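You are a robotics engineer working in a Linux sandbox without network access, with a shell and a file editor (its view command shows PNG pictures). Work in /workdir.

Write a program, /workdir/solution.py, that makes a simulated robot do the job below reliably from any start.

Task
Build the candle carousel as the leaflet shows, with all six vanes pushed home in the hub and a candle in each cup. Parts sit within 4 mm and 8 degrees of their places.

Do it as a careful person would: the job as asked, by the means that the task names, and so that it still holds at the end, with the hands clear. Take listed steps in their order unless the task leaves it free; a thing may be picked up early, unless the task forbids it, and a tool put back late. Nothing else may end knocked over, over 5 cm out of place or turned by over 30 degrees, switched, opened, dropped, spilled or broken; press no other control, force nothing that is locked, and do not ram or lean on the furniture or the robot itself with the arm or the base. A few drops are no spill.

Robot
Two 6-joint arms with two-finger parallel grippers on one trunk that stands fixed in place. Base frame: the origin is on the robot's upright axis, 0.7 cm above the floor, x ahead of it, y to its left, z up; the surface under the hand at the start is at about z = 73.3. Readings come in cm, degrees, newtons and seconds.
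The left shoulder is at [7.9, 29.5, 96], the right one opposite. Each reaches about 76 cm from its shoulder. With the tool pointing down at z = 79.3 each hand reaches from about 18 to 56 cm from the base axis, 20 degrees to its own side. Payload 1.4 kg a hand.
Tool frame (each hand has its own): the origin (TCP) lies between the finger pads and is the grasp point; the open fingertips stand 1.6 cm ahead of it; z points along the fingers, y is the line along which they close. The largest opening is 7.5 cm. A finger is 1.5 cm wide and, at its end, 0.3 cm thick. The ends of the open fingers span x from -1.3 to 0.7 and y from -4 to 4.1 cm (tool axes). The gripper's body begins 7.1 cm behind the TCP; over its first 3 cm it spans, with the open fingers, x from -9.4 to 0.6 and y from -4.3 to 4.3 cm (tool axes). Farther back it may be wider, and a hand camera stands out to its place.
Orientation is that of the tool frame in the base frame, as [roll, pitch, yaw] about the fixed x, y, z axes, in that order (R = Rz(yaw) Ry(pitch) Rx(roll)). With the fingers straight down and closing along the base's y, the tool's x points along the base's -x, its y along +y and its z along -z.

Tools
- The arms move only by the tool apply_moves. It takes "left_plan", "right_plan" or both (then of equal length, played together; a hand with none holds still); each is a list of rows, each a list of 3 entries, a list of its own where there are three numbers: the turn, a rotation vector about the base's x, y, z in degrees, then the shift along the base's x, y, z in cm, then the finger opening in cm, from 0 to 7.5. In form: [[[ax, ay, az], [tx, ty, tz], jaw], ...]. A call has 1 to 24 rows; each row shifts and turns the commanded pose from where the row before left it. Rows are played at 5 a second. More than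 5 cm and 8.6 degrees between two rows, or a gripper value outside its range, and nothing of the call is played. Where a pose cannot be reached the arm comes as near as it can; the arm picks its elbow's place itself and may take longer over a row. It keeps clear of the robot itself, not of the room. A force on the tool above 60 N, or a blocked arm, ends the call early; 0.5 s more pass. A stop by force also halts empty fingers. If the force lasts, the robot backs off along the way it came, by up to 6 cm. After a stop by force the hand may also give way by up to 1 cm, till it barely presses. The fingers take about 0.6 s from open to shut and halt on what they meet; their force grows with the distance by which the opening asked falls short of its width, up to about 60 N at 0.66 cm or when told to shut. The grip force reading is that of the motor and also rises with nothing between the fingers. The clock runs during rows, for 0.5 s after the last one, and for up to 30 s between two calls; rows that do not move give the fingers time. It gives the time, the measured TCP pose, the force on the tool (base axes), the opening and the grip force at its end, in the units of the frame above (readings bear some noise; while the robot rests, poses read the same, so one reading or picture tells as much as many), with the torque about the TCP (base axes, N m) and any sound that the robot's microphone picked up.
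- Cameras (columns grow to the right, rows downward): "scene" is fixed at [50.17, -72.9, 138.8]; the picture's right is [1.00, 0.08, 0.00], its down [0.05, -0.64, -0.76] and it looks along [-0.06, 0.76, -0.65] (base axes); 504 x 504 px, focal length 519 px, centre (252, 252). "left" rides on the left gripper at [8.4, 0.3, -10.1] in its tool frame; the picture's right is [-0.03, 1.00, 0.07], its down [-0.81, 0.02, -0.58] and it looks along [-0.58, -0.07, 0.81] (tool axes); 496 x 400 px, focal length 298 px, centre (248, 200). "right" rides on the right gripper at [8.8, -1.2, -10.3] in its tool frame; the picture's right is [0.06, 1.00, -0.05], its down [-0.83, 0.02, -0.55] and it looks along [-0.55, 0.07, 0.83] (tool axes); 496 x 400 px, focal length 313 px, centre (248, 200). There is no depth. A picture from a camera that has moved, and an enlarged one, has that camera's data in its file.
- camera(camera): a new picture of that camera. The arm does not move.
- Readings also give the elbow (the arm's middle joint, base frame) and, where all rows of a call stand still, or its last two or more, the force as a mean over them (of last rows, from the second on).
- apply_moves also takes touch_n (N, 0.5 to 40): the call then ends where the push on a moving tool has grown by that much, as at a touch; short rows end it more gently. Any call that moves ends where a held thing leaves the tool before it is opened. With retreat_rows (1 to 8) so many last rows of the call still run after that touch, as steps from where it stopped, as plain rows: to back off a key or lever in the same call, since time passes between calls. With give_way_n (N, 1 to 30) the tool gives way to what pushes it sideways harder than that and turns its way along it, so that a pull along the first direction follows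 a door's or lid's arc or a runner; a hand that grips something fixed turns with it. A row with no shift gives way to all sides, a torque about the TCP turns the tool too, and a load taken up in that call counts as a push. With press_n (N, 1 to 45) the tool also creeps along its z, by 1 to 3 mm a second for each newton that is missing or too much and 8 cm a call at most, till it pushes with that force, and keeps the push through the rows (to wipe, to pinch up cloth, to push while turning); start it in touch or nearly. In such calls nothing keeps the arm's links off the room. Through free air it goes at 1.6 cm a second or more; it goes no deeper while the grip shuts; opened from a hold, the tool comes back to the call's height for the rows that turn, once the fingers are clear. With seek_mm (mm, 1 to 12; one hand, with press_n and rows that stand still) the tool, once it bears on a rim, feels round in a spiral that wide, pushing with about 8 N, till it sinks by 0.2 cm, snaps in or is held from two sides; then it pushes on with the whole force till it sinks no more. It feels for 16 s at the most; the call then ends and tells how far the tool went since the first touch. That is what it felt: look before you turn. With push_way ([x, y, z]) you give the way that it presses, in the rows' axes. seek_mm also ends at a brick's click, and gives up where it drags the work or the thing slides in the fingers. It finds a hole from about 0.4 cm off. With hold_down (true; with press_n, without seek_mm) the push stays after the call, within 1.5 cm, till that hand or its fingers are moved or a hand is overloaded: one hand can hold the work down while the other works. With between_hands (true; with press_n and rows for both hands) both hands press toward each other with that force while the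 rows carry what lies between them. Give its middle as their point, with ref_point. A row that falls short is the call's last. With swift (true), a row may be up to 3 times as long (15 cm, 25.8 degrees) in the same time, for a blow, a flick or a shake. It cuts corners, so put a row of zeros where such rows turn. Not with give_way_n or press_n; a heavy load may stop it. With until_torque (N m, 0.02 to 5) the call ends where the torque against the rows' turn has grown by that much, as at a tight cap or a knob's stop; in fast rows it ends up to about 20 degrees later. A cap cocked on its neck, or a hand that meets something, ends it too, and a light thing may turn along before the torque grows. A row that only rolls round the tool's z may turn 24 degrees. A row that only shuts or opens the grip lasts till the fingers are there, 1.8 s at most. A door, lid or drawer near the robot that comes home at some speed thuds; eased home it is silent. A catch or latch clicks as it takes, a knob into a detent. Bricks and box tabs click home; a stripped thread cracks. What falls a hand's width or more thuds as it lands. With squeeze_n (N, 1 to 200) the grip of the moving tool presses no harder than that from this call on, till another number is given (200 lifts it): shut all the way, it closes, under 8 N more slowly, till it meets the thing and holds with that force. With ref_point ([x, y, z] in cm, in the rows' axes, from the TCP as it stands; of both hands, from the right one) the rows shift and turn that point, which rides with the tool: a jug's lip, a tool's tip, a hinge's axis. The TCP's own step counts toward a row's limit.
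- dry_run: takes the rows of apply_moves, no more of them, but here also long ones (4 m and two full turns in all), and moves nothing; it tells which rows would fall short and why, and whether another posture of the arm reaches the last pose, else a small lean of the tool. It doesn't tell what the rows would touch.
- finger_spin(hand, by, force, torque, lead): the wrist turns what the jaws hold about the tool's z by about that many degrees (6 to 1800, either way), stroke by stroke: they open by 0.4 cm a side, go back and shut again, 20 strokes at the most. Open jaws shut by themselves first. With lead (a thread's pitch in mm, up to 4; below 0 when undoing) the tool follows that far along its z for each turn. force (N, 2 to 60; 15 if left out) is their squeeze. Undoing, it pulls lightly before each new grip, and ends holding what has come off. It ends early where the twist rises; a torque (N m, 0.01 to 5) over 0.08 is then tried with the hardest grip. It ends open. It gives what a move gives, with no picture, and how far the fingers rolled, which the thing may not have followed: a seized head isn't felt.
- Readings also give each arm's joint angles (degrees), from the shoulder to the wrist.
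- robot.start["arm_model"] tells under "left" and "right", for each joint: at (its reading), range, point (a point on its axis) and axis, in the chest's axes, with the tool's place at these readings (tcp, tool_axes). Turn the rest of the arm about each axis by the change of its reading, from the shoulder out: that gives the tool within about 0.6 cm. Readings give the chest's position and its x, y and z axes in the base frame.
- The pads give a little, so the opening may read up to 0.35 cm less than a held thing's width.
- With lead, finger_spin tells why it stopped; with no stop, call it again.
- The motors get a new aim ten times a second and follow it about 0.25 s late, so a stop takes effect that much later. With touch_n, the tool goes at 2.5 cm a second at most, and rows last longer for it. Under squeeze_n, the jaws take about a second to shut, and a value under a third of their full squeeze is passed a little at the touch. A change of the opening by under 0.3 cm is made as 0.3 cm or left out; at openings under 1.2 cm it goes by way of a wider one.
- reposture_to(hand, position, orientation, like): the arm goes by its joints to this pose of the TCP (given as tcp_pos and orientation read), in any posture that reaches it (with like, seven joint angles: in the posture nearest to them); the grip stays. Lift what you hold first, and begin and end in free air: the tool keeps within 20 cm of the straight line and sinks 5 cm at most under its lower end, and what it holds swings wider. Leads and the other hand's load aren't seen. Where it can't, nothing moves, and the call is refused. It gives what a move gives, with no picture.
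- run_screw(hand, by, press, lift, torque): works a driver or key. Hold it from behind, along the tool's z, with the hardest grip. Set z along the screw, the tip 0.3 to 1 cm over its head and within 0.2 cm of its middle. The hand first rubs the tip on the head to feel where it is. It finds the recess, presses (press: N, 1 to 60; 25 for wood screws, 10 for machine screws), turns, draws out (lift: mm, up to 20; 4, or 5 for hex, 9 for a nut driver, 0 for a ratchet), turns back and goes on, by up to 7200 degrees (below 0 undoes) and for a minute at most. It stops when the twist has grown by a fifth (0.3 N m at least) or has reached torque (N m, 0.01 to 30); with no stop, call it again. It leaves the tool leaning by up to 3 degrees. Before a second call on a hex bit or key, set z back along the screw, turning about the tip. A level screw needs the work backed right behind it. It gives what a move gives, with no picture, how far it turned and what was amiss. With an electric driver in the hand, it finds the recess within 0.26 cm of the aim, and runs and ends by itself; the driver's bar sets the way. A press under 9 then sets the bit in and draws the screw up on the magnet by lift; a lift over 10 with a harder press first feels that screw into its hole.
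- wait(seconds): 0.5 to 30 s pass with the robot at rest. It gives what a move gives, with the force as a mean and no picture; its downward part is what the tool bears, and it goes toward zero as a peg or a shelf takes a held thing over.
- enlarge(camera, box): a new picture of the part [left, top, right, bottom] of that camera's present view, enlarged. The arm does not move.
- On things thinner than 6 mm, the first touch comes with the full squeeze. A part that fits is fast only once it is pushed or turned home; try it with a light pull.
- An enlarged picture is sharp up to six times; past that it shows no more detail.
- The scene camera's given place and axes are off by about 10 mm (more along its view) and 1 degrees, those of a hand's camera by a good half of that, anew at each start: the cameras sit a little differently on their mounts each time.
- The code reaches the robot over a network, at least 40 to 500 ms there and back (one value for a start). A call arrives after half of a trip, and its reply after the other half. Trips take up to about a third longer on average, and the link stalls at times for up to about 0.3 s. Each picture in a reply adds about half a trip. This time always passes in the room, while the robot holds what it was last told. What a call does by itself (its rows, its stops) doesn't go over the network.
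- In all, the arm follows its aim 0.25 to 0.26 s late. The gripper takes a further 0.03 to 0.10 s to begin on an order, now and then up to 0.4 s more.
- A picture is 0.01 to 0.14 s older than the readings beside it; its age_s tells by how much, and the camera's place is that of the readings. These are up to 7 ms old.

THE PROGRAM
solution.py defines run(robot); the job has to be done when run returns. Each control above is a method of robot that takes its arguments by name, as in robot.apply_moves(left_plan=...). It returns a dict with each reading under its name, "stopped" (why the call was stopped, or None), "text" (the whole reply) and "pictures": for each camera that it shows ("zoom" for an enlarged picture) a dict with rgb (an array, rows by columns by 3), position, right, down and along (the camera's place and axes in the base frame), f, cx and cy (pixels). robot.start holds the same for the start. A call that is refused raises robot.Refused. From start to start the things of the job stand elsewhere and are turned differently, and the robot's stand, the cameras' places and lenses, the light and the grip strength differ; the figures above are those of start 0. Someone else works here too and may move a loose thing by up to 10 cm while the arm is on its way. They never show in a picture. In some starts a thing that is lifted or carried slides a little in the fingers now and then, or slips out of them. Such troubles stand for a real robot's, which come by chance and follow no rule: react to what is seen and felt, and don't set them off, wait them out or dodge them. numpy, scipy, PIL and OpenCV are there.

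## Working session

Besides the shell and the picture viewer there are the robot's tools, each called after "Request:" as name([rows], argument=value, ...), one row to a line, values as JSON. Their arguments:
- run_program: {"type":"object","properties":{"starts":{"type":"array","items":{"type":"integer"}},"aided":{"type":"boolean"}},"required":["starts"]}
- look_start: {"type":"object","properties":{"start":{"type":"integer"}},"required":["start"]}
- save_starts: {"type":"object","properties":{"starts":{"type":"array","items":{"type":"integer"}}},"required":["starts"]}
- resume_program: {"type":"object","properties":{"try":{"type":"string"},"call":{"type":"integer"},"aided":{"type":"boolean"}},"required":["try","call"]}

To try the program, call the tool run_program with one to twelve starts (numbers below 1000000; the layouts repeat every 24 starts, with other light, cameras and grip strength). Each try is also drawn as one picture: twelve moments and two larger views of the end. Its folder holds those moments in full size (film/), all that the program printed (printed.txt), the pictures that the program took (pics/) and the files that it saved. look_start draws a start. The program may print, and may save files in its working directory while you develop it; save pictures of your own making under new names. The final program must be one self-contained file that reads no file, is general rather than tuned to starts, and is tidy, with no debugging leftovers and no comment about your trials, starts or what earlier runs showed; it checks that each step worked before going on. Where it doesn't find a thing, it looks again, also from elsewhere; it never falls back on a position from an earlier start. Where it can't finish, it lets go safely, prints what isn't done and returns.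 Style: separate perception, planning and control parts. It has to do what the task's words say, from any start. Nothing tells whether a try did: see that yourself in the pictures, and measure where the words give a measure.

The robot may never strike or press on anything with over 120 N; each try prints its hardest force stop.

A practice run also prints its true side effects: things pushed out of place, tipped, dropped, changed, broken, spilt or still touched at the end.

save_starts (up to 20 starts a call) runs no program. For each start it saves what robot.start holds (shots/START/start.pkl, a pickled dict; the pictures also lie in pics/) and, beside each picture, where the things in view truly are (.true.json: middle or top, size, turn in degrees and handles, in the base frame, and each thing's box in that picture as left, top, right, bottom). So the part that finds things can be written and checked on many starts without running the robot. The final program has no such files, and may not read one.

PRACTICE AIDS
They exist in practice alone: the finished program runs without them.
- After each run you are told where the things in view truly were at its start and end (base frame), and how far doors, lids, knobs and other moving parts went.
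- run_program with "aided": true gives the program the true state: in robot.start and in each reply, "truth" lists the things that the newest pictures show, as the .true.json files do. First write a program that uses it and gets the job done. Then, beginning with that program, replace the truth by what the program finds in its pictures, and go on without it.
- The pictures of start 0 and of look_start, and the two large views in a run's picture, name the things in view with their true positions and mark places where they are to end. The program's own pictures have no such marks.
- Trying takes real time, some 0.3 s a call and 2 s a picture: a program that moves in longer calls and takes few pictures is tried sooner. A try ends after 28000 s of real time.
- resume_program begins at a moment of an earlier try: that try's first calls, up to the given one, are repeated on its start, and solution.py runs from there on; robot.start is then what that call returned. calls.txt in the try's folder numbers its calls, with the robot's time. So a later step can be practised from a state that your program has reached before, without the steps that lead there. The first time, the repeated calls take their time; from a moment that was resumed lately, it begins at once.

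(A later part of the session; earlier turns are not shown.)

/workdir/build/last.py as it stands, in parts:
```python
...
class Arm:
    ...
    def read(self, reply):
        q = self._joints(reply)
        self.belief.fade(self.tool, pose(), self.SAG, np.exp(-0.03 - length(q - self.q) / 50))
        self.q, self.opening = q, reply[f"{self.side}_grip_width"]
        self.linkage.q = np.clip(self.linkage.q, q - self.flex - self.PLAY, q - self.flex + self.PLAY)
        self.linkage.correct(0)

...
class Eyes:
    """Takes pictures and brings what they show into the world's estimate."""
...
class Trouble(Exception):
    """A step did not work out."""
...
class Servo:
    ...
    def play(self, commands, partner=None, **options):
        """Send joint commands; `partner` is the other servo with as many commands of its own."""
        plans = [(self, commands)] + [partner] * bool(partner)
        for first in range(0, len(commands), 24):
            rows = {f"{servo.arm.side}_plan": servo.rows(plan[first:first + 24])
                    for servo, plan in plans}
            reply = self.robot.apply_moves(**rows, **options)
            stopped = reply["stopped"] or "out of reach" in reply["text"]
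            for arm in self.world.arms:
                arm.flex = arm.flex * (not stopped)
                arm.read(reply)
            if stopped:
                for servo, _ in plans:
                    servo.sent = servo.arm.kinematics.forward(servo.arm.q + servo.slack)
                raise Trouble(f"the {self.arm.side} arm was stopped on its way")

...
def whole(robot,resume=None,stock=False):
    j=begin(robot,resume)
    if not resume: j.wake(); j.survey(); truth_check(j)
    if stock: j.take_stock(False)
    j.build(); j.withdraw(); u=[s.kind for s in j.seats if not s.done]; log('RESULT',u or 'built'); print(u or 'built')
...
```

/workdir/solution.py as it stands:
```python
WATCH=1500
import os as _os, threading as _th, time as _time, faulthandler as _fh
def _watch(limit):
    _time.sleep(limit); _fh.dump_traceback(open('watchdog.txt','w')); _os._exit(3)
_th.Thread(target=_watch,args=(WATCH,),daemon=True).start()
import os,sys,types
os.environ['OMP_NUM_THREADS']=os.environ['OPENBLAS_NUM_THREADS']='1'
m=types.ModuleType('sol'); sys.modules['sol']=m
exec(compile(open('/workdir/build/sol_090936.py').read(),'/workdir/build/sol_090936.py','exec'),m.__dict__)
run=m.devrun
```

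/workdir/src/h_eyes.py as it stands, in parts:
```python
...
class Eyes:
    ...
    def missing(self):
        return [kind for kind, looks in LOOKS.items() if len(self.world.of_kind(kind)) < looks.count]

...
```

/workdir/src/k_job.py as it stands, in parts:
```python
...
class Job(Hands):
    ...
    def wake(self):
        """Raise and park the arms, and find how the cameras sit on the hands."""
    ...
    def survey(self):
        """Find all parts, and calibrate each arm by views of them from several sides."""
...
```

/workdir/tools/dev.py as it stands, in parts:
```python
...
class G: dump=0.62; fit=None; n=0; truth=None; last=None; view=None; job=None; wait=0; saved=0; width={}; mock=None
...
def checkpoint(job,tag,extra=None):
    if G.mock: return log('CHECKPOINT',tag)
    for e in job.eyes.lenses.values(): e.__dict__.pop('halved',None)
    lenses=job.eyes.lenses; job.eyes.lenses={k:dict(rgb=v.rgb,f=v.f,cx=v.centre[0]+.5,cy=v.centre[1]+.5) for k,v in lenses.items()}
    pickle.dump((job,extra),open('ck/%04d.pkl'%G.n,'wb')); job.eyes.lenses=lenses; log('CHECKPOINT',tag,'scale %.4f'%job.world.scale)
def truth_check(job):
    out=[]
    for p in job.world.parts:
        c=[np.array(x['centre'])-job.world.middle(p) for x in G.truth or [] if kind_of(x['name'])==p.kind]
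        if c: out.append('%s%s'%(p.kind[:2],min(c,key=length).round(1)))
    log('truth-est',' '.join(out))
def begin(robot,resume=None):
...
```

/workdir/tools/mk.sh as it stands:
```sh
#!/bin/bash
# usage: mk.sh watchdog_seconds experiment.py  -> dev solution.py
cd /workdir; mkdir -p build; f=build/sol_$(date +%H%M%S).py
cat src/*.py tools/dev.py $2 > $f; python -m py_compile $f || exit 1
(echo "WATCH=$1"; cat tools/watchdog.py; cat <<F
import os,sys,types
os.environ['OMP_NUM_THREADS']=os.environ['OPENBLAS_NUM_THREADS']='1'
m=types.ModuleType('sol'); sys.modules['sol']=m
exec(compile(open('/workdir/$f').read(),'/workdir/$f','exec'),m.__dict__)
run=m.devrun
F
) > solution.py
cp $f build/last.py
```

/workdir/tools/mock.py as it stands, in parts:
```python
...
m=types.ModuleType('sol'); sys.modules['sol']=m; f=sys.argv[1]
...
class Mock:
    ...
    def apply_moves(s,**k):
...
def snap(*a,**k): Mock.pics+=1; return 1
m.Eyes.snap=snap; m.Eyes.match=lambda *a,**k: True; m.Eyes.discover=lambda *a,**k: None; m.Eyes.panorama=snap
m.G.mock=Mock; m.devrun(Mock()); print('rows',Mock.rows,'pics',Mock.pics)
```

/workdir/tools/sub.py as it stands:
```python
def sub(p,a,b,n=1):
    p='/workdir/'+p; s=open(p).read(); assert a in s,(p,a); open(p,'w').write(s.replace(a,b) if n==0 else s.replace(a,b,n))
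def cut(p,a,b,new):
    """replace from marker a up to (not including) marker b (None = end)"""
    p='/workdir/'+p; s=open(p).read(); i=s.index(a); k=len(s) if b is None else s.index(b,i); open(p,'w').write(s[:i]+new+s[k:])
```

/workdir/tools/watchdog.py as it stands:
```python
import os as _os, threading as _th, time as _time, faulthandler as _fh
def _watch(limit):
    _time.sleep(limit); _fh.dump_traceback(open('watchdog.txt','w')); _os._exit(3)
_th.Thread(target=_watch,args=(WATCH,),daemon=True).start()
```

```bash
cd /workdir; python - <<'E'
exec(open('tools/sub.py').read())
sub('tools/mock.py',"m.Eyes.discover=lambda *a,**k: None; m.Eyes.panorama=snap","m.Eyes.discover=lambda *a,**k: []; m.Eyes.panorama=snap; m.Eyes.find_turns=lambda *a: None; m.Eyes.regain=lambda *a,**k: True")
sub('src/j_drive.py',"""            reply = self.robot.apply_moves(**rows, **options)
""","""            try:
                reply = self.robot.apply_moves(**rows, **options)
            except self.robot.Refused as refusal:
                for (servo, _), servo.sent in zip(plans, sent):
                    pass
                raise Trouble(f"a move was refused ({refusal})") from refusal
""")
sub('src/j_drive.py',"""                for (servo, _), servo.sent in zip(plans, sent):
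                    pass
""","""                for servo in sent:
                    servo.sent = sent[servo]
""")
sub('src/j_drive.py',"""            rows = {f"{servo.arm.side}_plan\"""","""            sent = {servo: servo.sent for servo, _ in plans}
            rows = {f"{servo.arm.side}_plan\"""")
E
mkdir -p exp; cat > exp/m1.py <<'E'
def experiment(robot): whole(robot,('026_start5',462),stock=True)
E
tools/mk.sh 100 exp/m1.py; time timeout 500 python tools/mock.py /workdir/build/last.py; grep -v "glide\|steer\|grip\|  \* " /tmp/mock/log.txt | tail -40; free -m; nproc
```

```text
Setback: there is no way to grasp a vane.
Setback: there is no way to grasp a vane.
Setback: there is no way to grasp a vane.
Setback: the candle or its seat is out of sight.
Setback: there is no way to grasp a candle.
Setback: there is no way to grasp a candle.
Setback: there is no way to grasp a candle.
Setback: there is no way to grasp a candle.
['candle', 'candle', 'candle', 'candle', 'post', 'vane']
rows 5323 pics 227
486 4s  TAKE right vane [ 31.2  -32.28  76.45] cost 3.3 tilt 6 yaw -61 [2.75 0.   0.  ] [0.03 0.   1.49]
495 5s  TAKE left vane [27.92 27.   90.02] cost 0.0 tilt 31 yaw 32 [9.05 0.   0.  ] [-0.33  0.    0.56]
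506 6s  TAKE right hub [44.1  -0.04 97.09] cost 0.0 tilt 66 yaw -0 [-0.91 -0.53  1.58] [-0.01  0.    1.4 ]
525 7s CHECKPOINT before vane
525 8s  PLAN 14.6 right relay (9.05, 0, 0) 1.8s
525 8s  TAKE right vane [ 39.14 -36.5   76.13] cost 2.8 tilt 3 yaw -265 [2.75 0.   0.  ] [0.03 0.   1.49]
533 9s  TAKE left vane [ 33.55 -21.67  87.86] cost 0.0 tilt 79 yaw -104 [9.05 0.   0.  ] [-0.33  0.    0.56]
544 12s  TAKE right hub [44.09 -0.01 97.04] cost 0.0 tilt 65 yaw 0 [-0.91 -0.53  1.58] [-0.01  0.    1.4 ]
562 13s CHECKPOINT before vane
562 14s  PLAN 16.9 right relay (9.05, 0, 0) 1.4s
562 14s  TAKE right vane [25.02 -3.66 75.56] cost 3.3 tilt 4 yaw 82 [1.8 0.  0. ] [-0.06  0.    1.26]
569 15s  TAKE left vane [28.57 15.37 90.78] cost 0.0 tilt 55 yaw -49 [9.05 0.   0.  ] [-0.33  0.    0.56]
578 16s  TAKE right hub [44.02  0.1  96.99] cost 0.0 tilt 65 yaw 0 [-0.91 -0.53  1.58] [-0.01  0.    1.4 ]
595 17s CHECKPOINT before vane
595 17s TROUBLE there is no way to grasp a vane ['step', 'fit_vane', 'fetch', '<lambda>', 'plan_fetch']
595 17s CHECKPOINT stock
620 19s CHECKPOINT before vane
620 19s TROUBLE there is no way to grasp a vane ['step', 'fit_vane', 'fetch', '<lambda>', 'plan_fetch']
620 19s CHECKPOINT stock
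642 21s CHECKPOINT before vane
642 21s TROUBLE there is no way to grasp a vane ['step', 'fit_vane', 'fetch', '<lambda>', 'plan_fetch']
642 21s CHECKPOINT stock
669 23s CHECKPOINT before candle
669 24s  PLAN 9.2 right relay None 0.9s
669 24s  TAKE right candle [27.19 15.57 78.33] cost 2.5 tilt 55 yaw -191 [0.  0.  3.3] [-0.33  0.    0.56]
679 24s TROUBLE the candle or its seat is out of sight ['step', 'fit_from_above', 'verify', 'observe']
679 24s CHECKPOINT stock
707 27s CHECKPOINT before candle
707 28s TROUBLE there is no way to grasp a candle ['step', 'fit_from_above', 'fetch', '<lambda>', 'plan_fetch']
707 28s CHECKPOINT stock
729 29s CHECKPOINT before candle
729 30s TROUBLE there is no way to grasp a candle ['step', 'fit_from_above', 'fetch', '<lambda>', 'plan_fetch']
729 30s CHECKPOINT stock
756 31s CHECKPOINT before candle
756 32s TROUBLE there is no way to grasp a candle ['step', 'fit_from_above', 'fetch', '<lambda>', 'plan_fetch']
756 32s CHECKPOINT stock
778 33s CHECKPOINT before candle
778 34s TROUBLE there is no way to grasp a candle ['step', 'fit_from_above', 'fetch', '<lambda>', 'plan_fetch']
778 34s RESULT ['candle', 'candle', 'candle', 'candle', 'post', 'vane']
778 34s END cpu 36 wait 0
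               total        used        free      shared  buff/cache   available
Mem:            3983         314        3625          13         265        3669
Swap:              0           0           0
2
real	0m35.161s
user	0m36.231s
sys	0m0.344s
```

```bash
cd /workdir; cat > exp/survey.py <<'E'
def experiment(robot):
    j=begin(robot); j.wake(); j.survey(); truth_check(j); checkpoint(j,'surveyed'); print(G.n, j.eyes.missing())
E
tools/mk.sh 1500 exp/survey.py; (for i in $(seq 60); do sleep 20; echo $(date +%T) $(free -m | sed -n 2p) $(uptime | sed 's/.*load/load/') $(ls -d runs/027* 2>/dev/null | wc -l); done > /tmp/mon.txt 2>&1 &)
```

```text
(no output)
```

Request:
run_program(starts=[0,1,2,3,4,5,6,7,8,9,10,11], aided=true)

```text
start 0: the program ran to its end; ended at 159 s after 70 calls; force stops 0; side effects: none; picture: runs/027_start0/film.png
truly, at the start (base frame, cm): carousel turntable middle [55.2, 24.5, 83.1], turned -83.0 degrees; carousel post middle [53.4, 41.2, 82.2], turned 11.0 degrees; carousel post middle [53.9, 35.7, 82.2], turned -108.0 degrees; carousel bridge middle [28.6, 27.5, 73.8], turned 99.0 degrees; vane hub middle [36.7, 26.3, 76.4], turned 78.0 degrees; carousel vane middle [32.6, -5.6, 74.0], turned 84.0 degrees; carousel vane middle [40.0, -14.8, 74.7], turned 5.0 degrees; carousel vane middle [57.4, -10.1, 75.9], turned -85.0 degrees; carousel vane middle [40.0, -34.6, 74.4], turned 87.0 degrees; carousel vane middle [50.3, -24.3, 75.9], turned -85.0 degrees; carousel vane middle [61.4, -29.1, 74.7], turned 148.0 degrees; carousel candle middle [48.1, 38.1, 76.7], turned 125.0 degrees; carousel candle middle [42.7, 38.6, 76.7], turned -53.0 degrees; carousel candle middle [29.1, 46.3, 75.8], turned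 71.0 degrees; carousel candle middle [44.8, 35.7, 76.7], turned -78.0 degrees; carousel project board middle [47.4, 6.7, 74.5], turned -85.0 degrees
truly, at the end (base frame, cm): carousel turntable middle [55.2, 24.5, 83.1], turned -83.0 degrees; carousel post middle [53.4, 41.2, 82.2], turned 11.0 degrees; carousel post middle [53.9, 35.7, 82.2], turned -108.0 degrees; carousel bridge middle [28.6, 27.5, 73.8], turned 99.0 degrees; vane hub middle [36.7, 26.3, 76.4], turned 78.0 degrees; carousel vane middle [32.6, -5.6, 74.0], turned 84.0 degrees; carousel vane middle [40.0, -14.8, 74.7], turned 5.0 degrees; carousel vane middle [57.4, -10.1, 75.9], turned -85.0 degrees; carousel vane middle [40.0, -34.6, 74.4], turned 87.0 degrees; carousel vane middle [50.3, -24.3, 75.9], turned -85.0 degrees; carousel vane middle [61.4, -29.1, 74.7], turned 148.0 degrees; carousel candle middle [48.1, 38.1, 76.7], turned 125.0 degrees; carousel candle middle [42.7, 38.6, 76.7], turned -53.0 degrees; carousel candle middle [29.1, 46.3, 75.8], turned 71.0 degrees; carousel candle middle [44.8, 35.7, 76.7], turned -78.0 degrees; carousel base middle [50.2, 7.0, 75.7], turned -85.0 degrees
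70 []

start 1: the program ran to its end; ended at 105 s after 53 calls; force stops 0; side effects: none; picture: runs/027_start1/film.png
truly, at the start (base frame, cm): carousel turntable middle [60.9, 23.2, 84.4], turned 29.0 degrees; carousel post middle [63.0, 40.2, 83.5], turned 161.0 degrees; carousel post middle [62.7, 34.4, 83.5], turned 178.0 degrees; carousel bridge middle [41.1, 15.7, 75.6], turned 82.0 degrees; vane hub middle [49.0, 27.5, 77.4], turned -74.0 degrees; carousel vane middle [40.1, -14.2, 75.7], turned 113.0 degrees; carousel vane middle [50.7, -12.9, 76.9], turned -93.0 degrees; carousel vane middle [59.4, -13.3, 76.9], turned 87.0 degrees; carousel vane middle [40.1, -33.3, 75.9], turned -101.0 degrees; carousel vane middle [50.9, -25.9, 76.8], turned 81.0 degrees; carousel vane middle [59.3, -36.3, 75.5], turned -45.0 degrees; carousel candle middle [53.7, 38.9, 77.7], turned -66.0 degrees; carousel candle middle [42.0, 26.4, 77.7], turned 1.0 degrees; carousel candle middle [46.5, 33.0, 77.7], turned 36.0 degrees; carousel candle middle [66.5, 32.7, 77.7], turned -178.0 degrees
truly, at the end (base frame, cm): carousel turntable middle [60.9, 23.2, 84.4], turned 29.0 degrees; carousel post middle [63.0, 40.2, 83.5], turned 161.0 degrees; carousel post middle [62.7, 34.4, 83.5], turned 178.0 degrees; carousel bridge middle [41.1, 15.7, 75.6], turned 82.0 degrees; vane hub middle [49.0, 27.5, 77.4], turned -74.0 degrees; carousel vane middle [40.1, -14.2, 75.7], turned 113.0 degrees; carousel vane middle [50.7, -12.9, 76.9], turned -93.0 degrees; carousel vane middle [59.4, -13.3, 76.9], turned 87.0 degrees; carousel vane middle [40.1, -33.3, 75.9], turned -101.0 degrees; carousel vane middle [50.9, -25.9, 76.8], turned 81.0 degrees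; carousel candle middle [53.7, 38.9, 77.7], turned -66.0 degrees; carousel candle middle [42.0, 26.4, 77.7], turned 1.0 degrees; carousel candle middle [46.5, 33.0, 77.7], turned 36.0 degrees; carousel candle middle [66.5, 32.7, 77.7], turned -178.0 degrees; carousel base middle [54.5, 5.4, 76.7], turned -93.0 degrees; carousel project board middle [51.6, 5.5, 75.5], turned -93.0 degrees
53 []

start 2: the program ran to its end; ended at 125 s after 52 calls; force stops 0; side effects: none; picture: runs/027_start2/film.png
truly, at the start (base frame, cm): carousel turntable middle [51.8, 9.0, 83.9], turned 110.0 degrees; carousel post middle [57.2, 29.4, 82.9], turned -25.0 degrees; carousel post middle [56.8, 23.5, 82.9], turned -11.0 degrees; carousel bridge middle [31.2, -19.1, 74.8], turned 84.0 degrees; vane hub middle [41.9, 13.5, 76.7], turned -58.0 degrees; carousel vane middle [28.8, 6.2, 74.1], turned 80.0 degrees; carousel vane middle [43.7, -25.2, 76.1], turned -94.0 degrees; carousel vane middle [52.6, -25.8, 76.1], turned -94.0 degrees; carousel vane middle [33.0, -43.1, 74.8], turned -59.0 degrees; carousel vane middle [43.7, -43.4, 74.8], turned -113.0 degrees; carousel vane middle [51.7, -40.3, 76.1], turned -94.0 degrees; carousel candle middle [54.4, 19.5, 77.0], turned 55.0 degrees; carousel candle middle [40.7, 32.1, 77.0], turned -82.0 degrees; carousel candle middle [54.1, 32.9, 77.0], turned 163.0 degrees; carousel candle middle [42.6, 20.3, 77.0], turned 84.0 degrees; carousel project board middle [44.9, -6.3, 74.6], turned -94.0 degrees
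truly, at the end (base frame, cm): carousel turntable middle [51.8, 9.0, 83.9], turned 110.0 degrees; carousel post middle [57.2, 29.4, 82.9], turned -25.0 degrees; carousel post middle [56.8, 23.5, 82.9], turned -11.0 degrees; carousel bridge middle [31.2, -19.1, 74.8], turned 84.0 degrees; vane hub middle [41.9, 13.5, 76.7], turned -58.0 degrees; carousel vane middle [28.8, 6.2, 74.1], turned 80.0 degrees; carousel vane middle [43.7, -25.2, 76.1], turned -94.0 degrees; carousel vane middle [52.6, -25.8, 76.1], turned -94.0 degrees; carousel vane middle [33.0, -43.1, 74.8], turned -59.0 degrees; carousel vane middle [43.7, -43.4, 74.8], turned -113.0 degrees; carousel vane middle [51.7, -40.3, 76.1], turned -94.0 degrees; carousel candle middle [54.4, 19.5, 77.0], turned 55.0 degrees; carousel candle middle [40.7, 32.1, 77.0], turned -82.0 degrees; carousel candle middle [54.1, 32.9, 77.0], turned 163.0 degrees; carousel candle middle [42.6, 20.3, 77.0], turned 84.0 degrees; carousel base middle [47.9, -6.5, 75.9], turned -94.0 degrees
52 []

start 3: the program ran to its end; ended at 127 s after 53 calls; force stops 0; side effects: none; picture: runs/027_start3/film.png
truly, at the start (base frame, cm): carousel turntable middle [60.7, 11.9, 83.8], turned -176.0 degrees; carousel post middle [65.2, 28.5, 82.8], turned 91.0 degrees; carousel post middle [64.7, 22.9, 82.8], turned 97.0 degrees; carousel bridge middle [42.4, 2.6, 75.2], turned 85.0 degrees; vane hub middle [49.6, 15.1, 76.9], turned 6.0 degrees; carousel vane middle [36.3, -12.7, 74.5], turned 88.0 degrees; carousel vane middle [51.2, -22.7, 76.4], turned -95.0 degrees; carousel vane middle [62.3, -22.4, 75.9], turned 17.0 degrees; carousel vane middle [37.2, -41.1, 75.2], turned -52.0 degrees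; carousel vane middle [50.0, -36.3, 76.4], turned -95.0 degrees; carousel vane middle [58.4, -37.1, 76.4], turned -95.0 degrees; carousel candle middle [49.8, 21.9, 77.2], turned 120.0 degrees; carousel candle middle [44.0, 27.1, 77.2], turned -139.0 degrees; carousel candle middle [68.6, 17.2, 77.2], turned -167.0 degrees; carousel candle middle [42.9, 32.3, 77.2], turned 0.0 degrees; carousel project board middle [52.8, -4.9, 75.0], turned -95.0 degrees
truly, at the end (base frame, cm): carousel turntable middle [60.7, 11.9, 83.8], turned -176.0 degrees; carousel post middle [65.2, 28.5, 82.8], turned 91.0 degrees; carousel post middle [64.7, 22.9, 82.8], turned 97.0 degrees; carousel bridge middle [42.4, 2.6, 75.2], turned 85.0 degrees; vane hub middle [49.6, 15.1, 76.9], turned 6.0 degrees; carousel vane middle [36.3, -12.7, 74.5], turned 88.0 degrees; carousel vane middle [51.2, -22.7, 76.4], turned -95.0 degrees; carousel vane middle [62.3, -22.4, 75.9], turned 17.0 degrees; carousel vane middle [37.2, -41.1, 75.2], turned -52.0 degrees; carousel vane middle [50.0, -36.3, 76.4], turned -95.0 degrees; carousel vane middle [58.4, -37.1, 76.4], turned -95.0 degrees; carousel candle middle [49.8, 21.9, 77.2], turned 120.0 degrees; carousel candle middle [44.0, 27.1, 77.2], turned -139.0 degrees; carousel candle middle [68.6, 17.2, 77.2], turned -167.0 degrees; carousel candle middle [42.9, 32.3, 77.2], turned 0.0 degrees; carousel base middle [55.6, -5.1, 76.2], turned -95.0 degrees
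53 []

start 4: the program ran to its end; ended at 232 s after 94 calls; force stops 0; side effects: none; picture: runs/027_start4/film.png
truly, at the start (base frame, cm): carousel turntable middle [47.9, 32.4, 83.6], turned 91.0 degrees; carousel post middle [49.1, 49.2, 82.6], turned 50.0 degrees; carousel post middle [49.7, 43.5, 82.6], turned -118.0 degrees; carousel bridge middle [32.6, 15.8, 74.9], turned 91.0 degrees; vane hub middle [38.5, 26.0, 76.7], turned -50.0 degrees; carousel vane middle [31.2, -4.9, 74.9], turned 72.0 degrees; carousel vane middle [45.5, -4.3, 76.2], turned -84.0 degrees; carousel vane middle [57.6, -4.8, 75.5], turned -18.0 degrees; carousel vane middle [38.5, -24.3, 75.0], turned 36.0 degrees; carousel vane middle [47.1, -17.9, 76.2], turned -84.0 degrees; carousel vane middle [58.7, -16.0, 75.0], turned 112.0 degrees; carousel candle middle [50.6, 54.3, 77.0], turned 78.0 degrees; carousel candle middle [55.9, 48.2, 76.1], turned 13.0 degrees; carousel candle middle [24.1, 40.1, 76.1], turned 105.0 degrees; carousel candle middle [42.3, 40.5, 77.0], turned -3.0 degrees; carousel project board middle [43.5, 13.7, 74.7], turned -84.0 degrees
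truly, at the end (base frame, cm): carousel turntable middle [47.9, 32.4, 83.6], turned 91.0 degrees; carousel post middle [49.1, 49.2, 82.6], turned 50.0 degrees; carousel post middle [49.7, 43.5, 82.6], turned -118.0 degrees; carousel bridge middle [32.6, 15.8, 74.9], turned 91.0 degrees; vane hub middle [38.5, 26.0, 76.7], turned -50.0 degrees; carousel vane middle [31.2, -4.9, 74.9], turned 72.0 degrees; carousel vane middle [45.5, -4.3, 76.2], turned -84.0 degrees; carousel vane middle [57.6, -4.8, 75.5], turned -18.0 degrees; carousel vane middle [38.5, -24.3, 75.0], turned 36.0 degrees; carousel vane middle [47.1, -17.9, 76.2], turned -84.0 degrees; carousel vane middle [58.7, -16.0, 75.0], turned 112.0 degrees; carousel candle middle [50.6, 54.3, 77.0], turned 78.0 degrees; carousel candle middle [55.9, 48.2, 76.1], turned 13.0 degrees; carousel candle middle [24.1, 40.1, 76.1], turned 105.0 degrees; carousel candle middle [42.3, 40.5, 77.0], turned -3.0 degrees
94 ['candle']

start 5: the program ran to its end; ended at 161 s after 69 calls; force stops 0; side effects: none; picture: runs/027_start5/film.png
truly, at the start (base frame, cm): carousel turntable middle [46.9, 18.3, 85.4], turned -168.0 degrees; carousel post middle [49.3, 36.3, 84.4], turned -168.0 degrees; carousel post middle [49.7, 30.4, 84.4], turned -115.0 degrees; carousel bridge middle [30.1, 4.9, 76.4], turned 94.0 degrees; vane hub middle [35.2, 18.2, 78.3], turned 178.0 degrees; carousel vane middle [29.7, -17.2, 76.5], turned -84.0 degrees; carousel vane middle [25.2, -3.4, 75.7], turned 83.0 degrees; carousel vane middle [49.0, -16.7, 76.5], turned 107.0 degrees; carousel vane middle [31.6, -32.0, 76.6], turned -60.0 degrees; carousel vane middle [39.5, -36.1, 76.5], turned -84.0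 degrees; carousel vane middle [52.6, -35.9, 77.5], turned -92.0 degrees; carousel candle middle [29.5, 42.0, 77.7], turned 107.0 degrees; carousel candle middle [52.3, 38.3, 78.6], turned -155.0 degrees; carousel candle middle [27.3, 15.8, 78.6], turned -37.0 degrees; carousel candle middle [53.9, 28.1, 78.6], turned -73.0 degrees; carousel project board middle [41.8, -0.2, 76.2], turned -86.0 degrees
truly, at the end (base frame, cm): carousel turntable middle [46.9, 18.3, 85.4], turned -168.0 degrees; carousel post middle [49.3, 36.3, 84.4], turned -168.0 degrees; carousel post middle [49.7, 30.4, 84.4], turned -115.0 degrees; carousel bridge middle [30.1, 4.9, 76.4], turned 94.0 degrees; vane hub middle [35.2, 18.2, 78.3], turned 178.0 degrees; carousel vane middle [29.7, -17.2, 76.5], turned -84.0 degrees; carousel vane middle [25.2, -3.4, 75.7], turned 83.0 degrees; carousel vane middle [49.0, -16.7, 76.5], turned 107.0 degrees; carousel vane middle [31.6, -32.0, 76.6], turned -60.0 degrees; carousel vane middle [39.5, -36.1, 76.5], turned -84.0 degrees; carousel vane middle [52.6, -35.9, 77.5], turned -92.0 degrees; carousel candle middle [29.5, 42.0, 77.7], turned 107.0 degrees; carousel candle middle [52.3, 38.3, 78.6], turned -155.0 degrees; carousel candle middle [27.3, 15.8, 78.6], turned -37.0 degrees; carousel candle middle [53.9, 28.1, 78.6], turned -73.0 degrees; carousel project board middle [41.8, -0.2, 76.2], turned -86.0 degrees
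69 []

start 6: the program ran to its end; ended at 113 s after 53 calls; force stops 0; side effects: none; picture: runs/027_start6/film.png
truly, at the start (base frame, cm): carousel turntable middle [49.7, 17.4, 83.4], turned 115.0 degrees; carousel post middle [52.8, 35.0, 82.4], turned 153.0 degrees; carousel post middle [53.2, 29.3, 82.4], turned -142.0 degrees; carousel bridge middle [35.8, 2.5, 74.6], turned 95.0 degrees; vane hub middle [39.5, 21.5, 76.4], turned 143.0 degrees; carousel vane middle [58.4, -17.5, 75.3], turned -8.0 degrees; carousel vane middle [42.6, -18.1, 74.8], turned 133.0 degrees; carousel vane middle [30.8, -13.2, 73.9], turned -81.0 degrees; carousel vane middle [35.1, -32.2, 74.7], turned 137.0 degrees; carousel vane middle [51.2, -30.5, 74.7], turned 90.0 degrees; carousel vane middle [59.6, -38.6, 74.7], turned 141.0 degrees; carousel candle middle [33.8, 36.1, 76.7], turned -134.0 degrees; carousel candle middle [35.1, 41.2, 75.8], turned -11.0 degrees; carousel candle middle [55.0, 37.2, 76.7], turned 113.0 degrees; carousel candle middle [43.6, 39.2, 76.7], turned 111.0 degrees
truly, at the end (base frame, cm): carousel turntable middle [49.7, 17.4, 83.4], turned 115.0 degrees; carousel post middle [52.8, 35.0, 82.4], turned 153.0 degrees; carousel post middle [53.2, 29.3, 82.4], turned -142.0 degrees; carousel bridge middle [35.8, 2.5, 74.6], turned 95.0 degrees; vane hub middle [39.5, 21.5, 76.4], turned 143.0 degrees; carousel vane middle [58.4, -17.5, 75.3], turned -8.0 degrees; carousel vane middle [42.6, -18.1, 74.8], turned 133.0 degrees; carousel vane middle [30.8, -13.2, 73.9], turned -81.0 degrees; carousel vane middle [35.1, -32.2, 74.7], turned 137.0 degrees; carousel vane middle [51.2, -30.5, 74.7], turned 90.0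 degrees; carousel vane middle [59.6, -38.6, 74.7], turned 141.0 degrees; carousel candle middle [33.8, 36.1, 76.7], turned -134.0 degrees; carousel candle middle [35.1, 41.2, 75.8], turned -11.0 degrees; carousel candle middle [55.0, 37.2, 76.7], turned 113.0 degrees; carousel candle middle [43.6, 39.2, 76.7], turned 111.0 degrees; carousel base middle [48.5, -0.4, 75.7], turned -86.0 degrees
53 []

start 7: the program ran to its end; ended at 103 s after 52 calls; force stops 0; side effects: none; picture: runs/027_start7/film.png
truly, at the start (base frame, cm): carousel turntable middle [52.6, 28.6, 84.8], turned 144.0 degrees; carousel post middle [53.9, 47.3, 83.8], turned -117.0 degrees; carousel post middle [54.4, 41.5, 83.8], turned -165.0 degrees; carousel bridge middle [37.0, 40.8, 76.0], turned 90.0 degrees; vane hub middle [41.6, 29.9, 77.8], turned 98.0 degrees; carousel vane middle [40.4, -6.6, 77.4], turned 14.0 degrees; carousel vane middle [54.9, -1.5, 76.1], turned -164.0 degrees; carousel vane middle [66.5, -15.5, 75.4], turned -121.0 degrees; carousel vane middle [42.3, -26.5, 76.2], turned -101.0 degrees; carousel vane middle [49.8, -20.8, 77.3], turned -85.0 degrees; carousel vane middle [58.5, -20.1, 77.3], turned -85.0 degrees; carousel candle middle [42.7, 48.7, 78.1], turned -122.0 degrees; carousel candle middle [45.6, 47.9, 78.1], turned 171.0 degrees; carousel candle middle [41.9, 36.3, 78.1], turned 167.0 degrees; carousel candle middle [36.0, 10.7, 78.1], turned -119.0 degrees; carousel project board middle [47.2, 11.4, 75.9], turned -85.0 degrees
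truly, at the end (base frame, cm): carousel turntable middle [52.6, 28.6, 84.8], turned 144.0 degrees; carousel post middle [53.9, 47.3, 83.8], turned -117.0 degrees; carousel post middle [54.4, 41.5, 83.8], turned -165.0 degrees; carousel bridge middle [37.0, 40.8, 76.0], turned 90.0 degrees; vane hub middle [41.6, 29.9, 77.8], turned 98.0 degrees; carousel vane middle [40.4, -6.6, 77.4], turned 14.0 degrees; carousel vane middle [54.9, -1.5, 76.1], turned -164.0 degrees; carousel vane middle [66.5, -15.5, 75.4], turned -121.0 degrees; carousel vane middle [42.3, -26.5, 76.2], turned -101.0 degrees; carousel vane middle [49.8, -20.8, 77.3], turned -85.0 degrees; carousel vane middle [58.5, -20.1, 77.3], turned -85.0 degrees; carousel candle middle [42.7, 48.7, 78.1], turned -122.0 degrees; carousel candle middle [45.6, 47.9, 78.1], turned 171.0 degrees; carousel candle middle [41.9, 36.3, 78.1], turned 167.0 degrees; carousel candle middle [36.0, 10.7, 78.1], turned -119.0 degrees; carousel project board middle [47.2, 11.4, 75.9], turned -85.0 degrees
52 []

start 8: the program ran to its end; ended at 112 s after 52 calls; force stops 0; side effects: none; picture: runs/027_start8/film.png
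truly, at the start (base frame, cm): carousel turntable middle [55.9, 17.8, 84.8], turned 150.0 degrees; carousel post middle [55.4, 35.7, 83.8], turned 3.0 degrees; carousel post middle [55.7, 29.9, 83.8], turned 92.0 degrees; carousel bridge middle [32.6, -6.5, 75.6], turned 94.0 degrees; vane hub middle [41.2, 14.1, 77.8], turned 130.0 degrees; carousel vane middle [40.5, -19.0, 77.2], turned -86.0 degrees; carousel vane middle [49.2, -18.4, 77.2], turned -86.0 degrees; carousel vane middle [66.2, -32.8, 75.2], turned -84.0 degrees; carousel vane middle [39.2, -33.2, 76.9], turned -152.0 degrees; carousel vane middle [50.1, -32.4, 77.2], turned -86.0 degrees; carousel vane middle [57.2, -34.8, 76.0], turned 111.0 degrees; carousel candle middle [30.6, 14.5, 77.2], turned -14.0 degrees; carousel candle middle [37.6, 36.1, 78.0], turned 2.0 degrees; carousel candle middle [57.4, 27.1, 78.0], turned 97.0 degrees; carousel candle middle [50.5, 24.3, 78.0], turned -164.0 degrees; carousel project board middle [48.0, -0.1, 75.8], turned -86.0 degrees
truly, at the end (base frame, cm): carousel turntable middle [55.9, 17.8, 84.8], turned 150.0 degrees; carousel post middle [55.4, 35.7, 83.8], turned 3.0 degrees; carousel post middle [55.7, 29.9, 83.8], turned 92.0 degrees; carousel bridge middle [32.6, -6.5, 75.6], turned 94.0 degrees; vane hub middle [41.2, 14.1, 77.8], turned 130.0 degrees; carousel vane middle [40.5, -19.0, 77.2], turned -86.0 degrees; carousel vane middle [49.2, -18.4, 77.2], turned -86.0 degrees; carousel vane middle [66.2, -32.8, 75.2], turned -84.0 degrees; carousel vane middle [50.1, -32.4, 77.2], turned -86.0 degrees; carousel vane middle [57.2, -34.8, 76.0], turned 111.0 degrees; carousel candle middle [30.6, 14.5, 77.2], turned -14.0 degrees; carousel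 candle middle [37.6, 36.1, 78.0], turned 2.0 degrees; carousel candle middle [57.4, 27.1, 78.0], turned 97.0 degrees; carousel candle middle [50.5, 24.3, 78.0], turned -164.0 degrees; carousel base middle [50.9, 0.1, 77.0], turned -86.0 degrees; carousel project board middle [48.0, -0.1, 75.8], turned -86.0 degrees
52 []

start 9: the program ran to its end; ended at 117 s after 53 calls; force stops 0; side effects: none; picture: runs/027_start9/film.png
truly, at the start (base frame, cm): carousel turntable middle [44.4, 26.1, 83.7], turned -163.0 degrees; carousel post middle [49.0, 45.3, 82.7], turned -128.0 degrees; carousel post middle [48.9, 39.3, 82.7], turned 133.0 degrees; carousel bridge middle [25.4, -1.8, 74.6], turned -90.0 degrees; vane hub middle [35.2, 29.3, 76.5], turned 167.0 degrees; carousel vane middle [32.6, -10.9, 74.6], turned -81.0 degrees; carousel vane middle [38.4, -11.1, 75.9], turned 93.0 degrees; carousel vane middle [47.3, -10.0, 75.9], turned -91.0 degrees; carousel vane middle [25.2, -23.9, 75.1], turned 179.0 degrees; carousel vane middle [39.7, -23.0, 75.7], turned 65.0 degrees; carousel vane middle [49.4, -20.9, 75.4], turned 56.0 degrees; carousel candle middle [34.7, 41.3, 76.8], turned -52.0 degrees; carousel candle middle [24.9, 46.5, 76.8], turned -40.0 degrees; carousel candle middle [31.1, 47.3, 76.8], turned -124.0 degrees; carousel candle middle [42.6, 34.9, 76.8], turned 156.0 degrees; carousel base middle [41.6, 9.0, 75.7], turned -91.0 degrees
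truly, at the end (base frame, cm): carousel turntable middle [44.4, 26.1, 83.7], turned -163.0 degrees; carousel post middle [49.0, 45.3, 82.7], turned -128.0 degrees; carousel post middle [48.9, 39.3, 82.7], turned 133.0 degrees; carousel bridge middle [25.4, -1.8, 74.6], turned -90.0 degrees; vane hub middle [35.2, 29.3, 76.5], turned 167.0 degrees; carousel vane middle [32.6, -10.9, 74.6], turned -81.0 degrees; carousel vane middle [38.4, -11.1, 75.9], turned 93.0 degrees; carousel vane middle [47.3, -10.0, 75.9], turned -91.0 degrees; carousel vane middle [25.2, -23.9, 75.1], turned 179.0 degrees; carousel vane middle [39.7, -23.0, 75.7], turned 65.0 degrees; carousel vane middle [49.4, -20.9, 75.4], turned 56.0 degrees; carousel candle middle [34.7, 41.3, 76.8], turned -52.0 degrees; carousel candle middle [24.9, 46.5, 76.8], turned -40.0 degrees; carousel candle middle [31.1, 47.3, 76.8], turned -124.0 degrees; carousel candle middle [42.6, 34.9, 76.8], turned 156.0 degrees; carousel base middle [41.6, 9.0, 75.7], turned -91.0 degrees
53 []

start 10: the program ran to its end; ended at 129 s after 60 calls; force stops 0; side effects: none; picture: runs/027_start10/film.png
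truly, at the start (base frame, cm): carousel turntable middle [55.8, 18.5, 84.6], turned 74.0 degrees; carousel post middle [61.7, 36.7, 83.6], turned -116.0 degrees; carousel post middle [61.2, 30.8, 83.6], turned -103.0 degrees; carousel bridge middle [34.7, 14.2, 75.5], turned -79.0 degrees; vane hub middle [47.6, 16.9, 77.4], turned -171.0 degrees; carousel vane middle [38.4, -16.7, 76.8], turned -95.0 degrees; carousel vane middle [31.7, -9.6, 74.8], turned -90.0 degrees; carousel vane middle [54.5, -22.9, 75.5], turned -27.0 degrees; carousel vane middle [34.7, -30.5, 75.5], turned 115.0 degrees; carousel vane middle [46.1, -31.7, 76.8], turned -95.0 degrees; carousel vane middle [56.6, -35.2, 75.5], turned 4.0 degrees; carousel candle middle [48.3, 36.2, 77.7], turned 149.0 degrees; carousel candle middle [61.0, 26.8, 77.7], turned -39.0 degrees; carousel candle middle [40.1, 26.3, 77.7], turned 162.0 degrees; carousel candle middle [56.3, 41.3, 77.7], turned 122.0 degrees
truly, at the end (base frame, cm): carousel turntable middle [55.8, 18.5, 84.6], turned 74.0 degrees; carousel post middle [61.7, 36.7, 83.6], turned -116.0 degrees; carousel post middle [61.2, 30.8, 83.6], turned -103.0 degrees; carousel bridge middle [34.7, 14.2, 75.5], turned -79.0 degrees; vane hub middle [47.6, 16.9, 77.4], turned -171.0 degrees; carousel vane middle [38.4, -16.7, 76.8], turned -95.0 degrees; carousel vane middle [31.7, -9.6, 74.8], turned -90.0 degrees; carousel vane middle [54.5, -22.9, 75.5], turned -27.0 degrees; carousel vane middle [34.7, -30.5, 75.5], turned 115.0 degrees; carousel vane middle [46.1, -31.7, 76.8], turned -95.0 degrees; carousel vane middle [56.6, -35.2, 75.5], turned 4.0 degrees; carousel candle middle [48.3, 36.2, 77.7], turned 149.0 degrees; carousel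 candle middle [61.0, 26.8, 77.7], turned -39.0 degrees; carousel candle middle [40.1, 26.3, 77.7], turned 162.0 degrees; carousel candle middle [56.3, 41.3, 77.7], turned 122.0 degrees; carousel project board middle [48.8, 1.5, 75.3], turned -95.0 degrees
60 []

start 11: the program ran to its end; ended at 129 s after 57 calls; force stops 0; side effects: none; picture: runs/027_start11/film.png
truly, at the start (base frame, cm): carousel turntable middle [52.9, 22.1, 84.7], turned -155.0 degrees; carousel post middle [56.8, 34.9, 83.8], turned 125.0 degrees; carousel post middle [57.0, 29.1, 83.8], turned 124.0 degrees; carousel bridge middle [38.3, 4.9, 76.0], turned 85.0 degrees; vane hub middle [45.2, 16.5, 77.8], turned -154.0 degrees; carousel vane middle [34.4, -16.6, 76.0], turned 131.0 degrees; carousel vane middle [48.7, -18.5, 77.2], turned -88.0 degrees; carousel vane middle [59.4, -13.5, 76.6], turned 15.0 degrees; carousel vane middle [37.2, -36.5, 76.0], turned 179.0 degrees; carousel vane middle [39.5, -25.7, 76.0], turned -3.0 degrees; carousel vane middle [61.2, -32.8, 76.0], turned 31.0 degrees; carousel candle middle [65.2, 17.7, 75.7], turned 106.0 degrees; carousel candle middle [33.0, 41.1, 77.2], turned 60.0 degrees; carousel candle middle [36.0, 33.1, 78.1], turned -71.0 degrees; carousel candle middle [62.2, 24.5, 78.1], turned 40.0 degrees
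truly, at the end (base frame, cm): carousel turntable middle [52.9, 22.1, 84.7], turned -155.0 degrees; carousel post middle [56.8, 34.9, 83.8], turned 125.0 degrees; carousel post middle [57.0, 29.1, 83.8], turned 124.0 degrees; carousel bridge middle [38.3, 4.9, 76.0], turned 85.0 degrees; vane hub middle [45.2, 16.5, 77.8], turned -154.0 degrees; carousel vane middle [34.4, -16.6, 76.0], turned 131.0 degrees; carousel vane middle [48.7, -18.5, 77.2], turned -88.0 degrees; carousel vane middle [59.4, -13.5, 76.6], turned 15.0 degrees; carousel vane middle [37.2, -36.5, 76.0], turned 179.0 degrees; carousel vane middle [39.5, -25.7, 76.0], turned -3.0 degrees; carousel vane middle [61.2, -32.8, 76.0], turned 31.0 degrees; carousel candle middle [65.2, 17.7, 75.7], turned 106.0 degrees; carousel candle middle [33.0, 41.1, 77.2], turned 60.0 degrees; carousel candle middle [36.0, 33.1, 78.1], turned -71.0 degrees; carousel candle middle [62.2, 24.5, 78.1], turned 40.0 degrees; carousel project board middle [48.2, -0.3, 75.8], turned -88.0 degrees
57 []
```

```bash
cd /workdir; cat /tmp/mon.txt | awk 'NR%3==1' | cut -c1-110; for s in 0 1 2 3 4 5 6 7 8 9 10 11; do echo "== $s"; grep -h "discover\|FORGET\|truth-est\|END\|TEXT" runs/027_start$s/log.txt | cut -c1-420 | sed 's/  */ /g'; done
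```

```text
09:15:29 Mem: 3983 329 3541 13 334 3654 load average: 0.43, 0.18, 0.06 0
09:16:29 Mem: 3983 1056 2764 13 383 2926 load average: 2.88, 0.78, 0.26 7
09:17:29 Mem: 3983 1883 1909 13 413 2100 load average: 11.86, 3.61, 1.27 12
09:18:30 Mem: 3983 2068 1680 13 458 1915 load average: 17.22, 6.68, 2.47 12
09:19:30 Mem: 3983 1803 1953 13 450 2179 load average: 16.30, 8.47, 3.36 12
09:20:30 Mem: 3983 928 2741 13 538 3054 load average: 6.99, 7.20, 3.24 12
09:21:30 Mem: 3983 471 3192 13 545 3512 load average: 2.78, 5.95, 3.06 12
09:22:30 Mem: 3983 340 3566 13 302 3643 load average: 1.06, 4.88, 2.87 12
09:23:31 Mem: 3983 340 3623 13 245 3643 load average: 0.39, 3.99, 2.69 12
09:24:31 Mem: 3983 337 3636 13 234 3645 load average: 0.27, 3.29, 2.52 12
09:25:31 Mem: 3983 293 3760 13 106 3690 load average: 0.16, 2.70, 2.37 12
09:26:31 Mem: 3983 275 3792 13 78 3707 load average: 0.19, 2.24, 2.23 12
== 0
16 177s discover scene 15 missing ['post']
56 256s discover left 15 missing ['post']
61 269s discover right 16 missing []
62 270s FORGET post [56.28 49.76 75.08]
64 273s discover right 15 missing ['post']
69 286s discover left 16 missing []
70 287s truth-est ba[ 0.7 0.4 -0.1] tu[ 0.6 0.3 -0. ] po[0.5 0.2 0.1] hu[0.6 0.3 0. ] br[ 0.6 0.4 -0.1] va[ 0.6 0.5 -0.2] va[ 0.7 0.4 -0.2] va[ 0.7 0.5 -0.1] va[ 0.7 0.4 -0.3] va[ 0.7 0.5 -0.2] va[ 0.7 0.4 -0.1] ca[0.6 0.2 0.1] ca[0.6 0.2 0.1] ca[0.6 0.2 0.1] ca[ 0.4 -2.3 2.2] po[0.5 0.1 0.2]
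70 287s END cpu 46 wait 121
== 1
16 123s discover scene 16 missing []
53 194s truth-est ba[-0.2 -0. 0.2] tu[-0.2 -0. 0.1] po[-0.2 -0.1 0.2] po[-0.3 -0.1 0.4] hu[-0.1 0. 0.1] br[-0.2 -0. 0.1] va[-0.1 -0. 0.2] va[-0.1 -0.1 0.1] va[-0.1 -0.1 0.1] va[-0. -0.1 0.1] va[-0.1 -0. 0.1] va[-0.1 -0. 0.2] ca[-0.3 -0.1 0.3] ca[-0.2 -0. 0.2] ca[-0.2 -0.1 0.1] ca[-0.2 -0. 0.1]
53 194s END cpu 28 wait 84
== 2
16 140s discover scene 16 missing []
52 217s truth-est ba[-0.2 0.5 -0.1] tu[-0.3 0.7 0. ] po[-1. 0.6 0.8] po[-0.5 0.7 0.1] hu[-0.4 0.5 0. ] br[-0.3 0.3 -0.1] va[ 0. 0.3 -0.1] va[-0.4 0.5 -0. ] va[-0. 0.5 -0. ] va[0.1 0.4 0. ] va[ 0.1 0.4 -0.1] va[-0.1 0.5 -0. ] ca[-0.4 0.7 0. ] ca[-0.6 0.6 0.3] ca[-0.5 0.7 0.1] ca[-0.4 0.6 -0. ]
52 217s END cpu 34 wait 95
== 3
16 125s discover scene 16 missing []
53 221s truth-est ba[-0. 0.5 0. ] tu[-0.2 0.5 0.1] po[-0.2 0.6 0.1] po[-0.3 0.6 0.2] hu[-0.2 0.4 0. ] br[-0.1 0.4 0.1] va[0. 0.4 0.2] va[0. 0.5 0.1] va[0.1 0.4 0.1] va[0. 0.5 0.1] va[0.1 0.4 0.1] va[0. 0.3 0.1] ca[-0.3 0.5 0.1] ca[-0.2 0.5 0. ] ca[-0.3 0.5 0.1] ca[-0.2 0.6 0.1]
53 221s END cpu 40 wait 100
== 4
16 140s discover scene 16 missing []
32 170s FORGET candle [ 56.23 -16.51 75.07]
56 225s discover right 15 missing ['candle']
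58 231s discover right 15 missing ['candle']
60 238s discover right 16 missing []
61 240s FORGET candle [23.7 41.97 75.51]
66 254s discover left 15 missing ['candle']
68 259s discover left 15 missing ['candle']
73 272s discover right 15 missing ['candle']
75 277s discover right 16 missing []
76 279s FORGET candle [51.75 -3.2 76.56]
80 290s discover left 15 missing ['candle']
82 294s discover left 16 missing []
83 296s FORGET candle [61.31 26.51 74.72]
86 303s discover right 15 missing ['candle']
88 309s discover right 15 missing ['candle']
93 319s discover scene 16 missing []
94 323s FORGET candle [ 54.74 -15.68 75.24]
94 323s truth-est tu[ 0.8 -0.3 -0.1] po[ 0.9 -0.5 -0. ] po[ 0.9 -0.5 -0.1] hu[ 0.9 -0.4 -0.1] br[ 0.8 -0.3 -0.1] va[ 0.6 -0.2 0.1] va[ 0.8 -0.2 -0.1] va[ 0.7 -0.2 0. ] va[ 0.7 -0.1 0.1] va[ 0.7 -0.1 0.1] va[ 0.7 -0.2 0. ] ca[ 0.9 -0.4 -0.1] ca[ 0.9 -0.5 -0.1] ca[ 0.7 -0.7 0.4]
94 323s END cpu 59 wait 173
== 5
16 90s discover scene 15 missing ['candle']
55 198s discover left 15 missing ['candle']
57 208s discover left 15 missing ['candle']
59 220s discover left 16 missing []
60 221s FORGET candle [50.8 29.4 76.64]
65 235s discover right 16 missing []
66 237s FORGET candle [ 53.51 -31.85 74.34]
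68 244s discover right 16 missing []
69 246s truth-est tu[-0.6 0.1 0.6] po[-0.7 0.1 0.6] po[-0.9 -0. 0.7] hu[-0.6 -0. 0.6] br[-0.5 -0. 0.5] va[-0.1 0.2 0.6] va[-0.3 0.2 0.6] va[-0.4 -0. 0.5] va[-0.1 0.4 0.6] va[-0.1 0.3 0.6] va[-0.2 0.1 0.6] ca[-0.5 -0.1 0.6] ca[-0.8 0.2 0.7] ca[-0.9 -0.1 0.9] ca[-23.2 33.5 1.5]
69 246s END cpu 47 wait 125
== 6
16 140s discover scene 16 missing []
53 218s truth-est ba[-1.2 -0. 0.2] tu[-1.2 0.2 0.3] po[-1.2 0.2 0.3] po[-1.2 0.2 0.4] hu[-1.2 0.2 0.1] br[-1.4 0.1 0. ] va[-1.5 0.1 0.1] va[-1.3 -0.1 0.2] va[-1.4 -0.1 0.2] va[-1.3 -0.1 0.2] va[-1.5 -0.1 0.3] va[-1.4 -0.3 0.3] ca[-1.3 0.3 0.4] ca[-1.3 0.3 0.3] ca[-1.2 0.3 0.3] ca[-1.1 0.3 0.2]
53 218s END cpu 33 wait 94
== 7
16 125s discover scene 16 missing []
52 194s truth-est tu[0.4 0.4 0.4] po[0.2 0.4 0.5] po[0.3 0.3 0.5] hu[0.3 0.3 0.3] br[0.3 0.2 0.4] va[0.5 0.2 0.4] va[0.6 0.3 0.4] va[0.5 0.4 0.4] va[0.6 0.4 0.4] va[0.7 0.2 0.2] va[0.7 0.4 0.4] ca[0.3 0.4 0.3] ca[0.2 0.4 0.5] ca[0.4 0.3 0.3] ca[0.2 0.2 0.5]
52 194s END cpu 31 wait 83
== 8
16 169s discover scene 16 missing []
52 241s truth-est ba[-0.1 -0.8 0.7] tu[ 0.1 -1. 0.7] po[ 0.4 -1.1 0.8] po[ 0.3 -1. 0.7] hu[ 0.1 -0.7 0.7] br[-0.2 -0.5 0.7] va[-0.4 -0.7 0.6] va[-0.6 -0.7 0.7] va[-0.7 -0.8 0.7] va[-0.8 -0.8 0.7] va[-0.4 -0.6 0.6] va[-0.6 -0.4 0.8] ca[ 0.3 -0.9 0.6] ca[ 0.4 -0.9 0.8] ca[ 0.2 -1.1 0.7] ca[ 0.2 -0.5 0.7]
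52 241s END cpu 39 wait 87
== 9
16 122s discover scene 16 missing []
53 218s truth-est ba[-0.2 -0.3 -0.1] tu[-0.3 -0.1 -0. ] po[-0.2 0. -0.1] po[-0.3 0. -0. ] hu[-0.3 -0.1 -0.1] br[-0.4 -0.4 -0.1] va[-0.2 -0.4 -0. ] va[-0.2 -0.4 -0. ] va[-0.3 -0.4 -0.2] va[-0.2 -0.4 -0. ] va[-0.2 -0.3 -0. ] va[-0.3 -0.5 -0.1] ca[-0.5 -0. -0. ] ca[-0.4 -0.1 -0.1] ca[-0.4 -0.1 0. ] ca[-0.3 -0.1 -0.1]
53 218s END cpu 35 wait 94
== 10
16 122s discover scene 15 missing ['candle']
55 210s discover left 15 missing ['candle']
57 215s discover left 15 missing ['candle']
59 221s discover left 16 missing []
60 223s truth-est tu[-0.7 -0.1 0.6] po[-0.8 -0.2 0.7] po[-0.8 -0.2 0.8] hu[-0.6 -0.1 0.7] br[-0.7 -0. 0.6] va[-0.7 0.2 0.6] va[-0.8 0.2 0.6] va[-0.6 0.1 0.6] va[-0.7 0.2 0.6] va[-0.7 0.2 0.6] va[-0.6 0. 0.7] ca[-0.8 -0.1 0.7] ca[-0.7 -0.2 0.7] ca[-0.7 -0.1 0.7] ca[15. 63.4 3.1]
60 223s END cpu 36 wait 102
== 11
16 123s discover scene 15 missing ['candle']
56 227s discover left 16 missing []
57 229s truth-est tu[ 0.5 -0.7 0.2] po[ 0.7 -1. 0.6] po[ 0.7 -0.9 0.4] hu[ 0.5 -0.5 0.2] br[ 0.3 -0.3 0.2] va[-0.1 -0.1 0.1] va[-0.6 -0.6 0.3] va[-0.2 -0.4 0.1] va[-0.5 -0.1 0.2] va[-0.3 -0.2 0.2] va[-0.2 -0.7 0.2] ca[ 0.6 -0.9 0.3] ca[ 0.8 -0.4 0.3] ca[ 0.3 -0.9 0.3] ca[0.2 2.7 0.9]
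57 229s END cpu 39 wait 102
```

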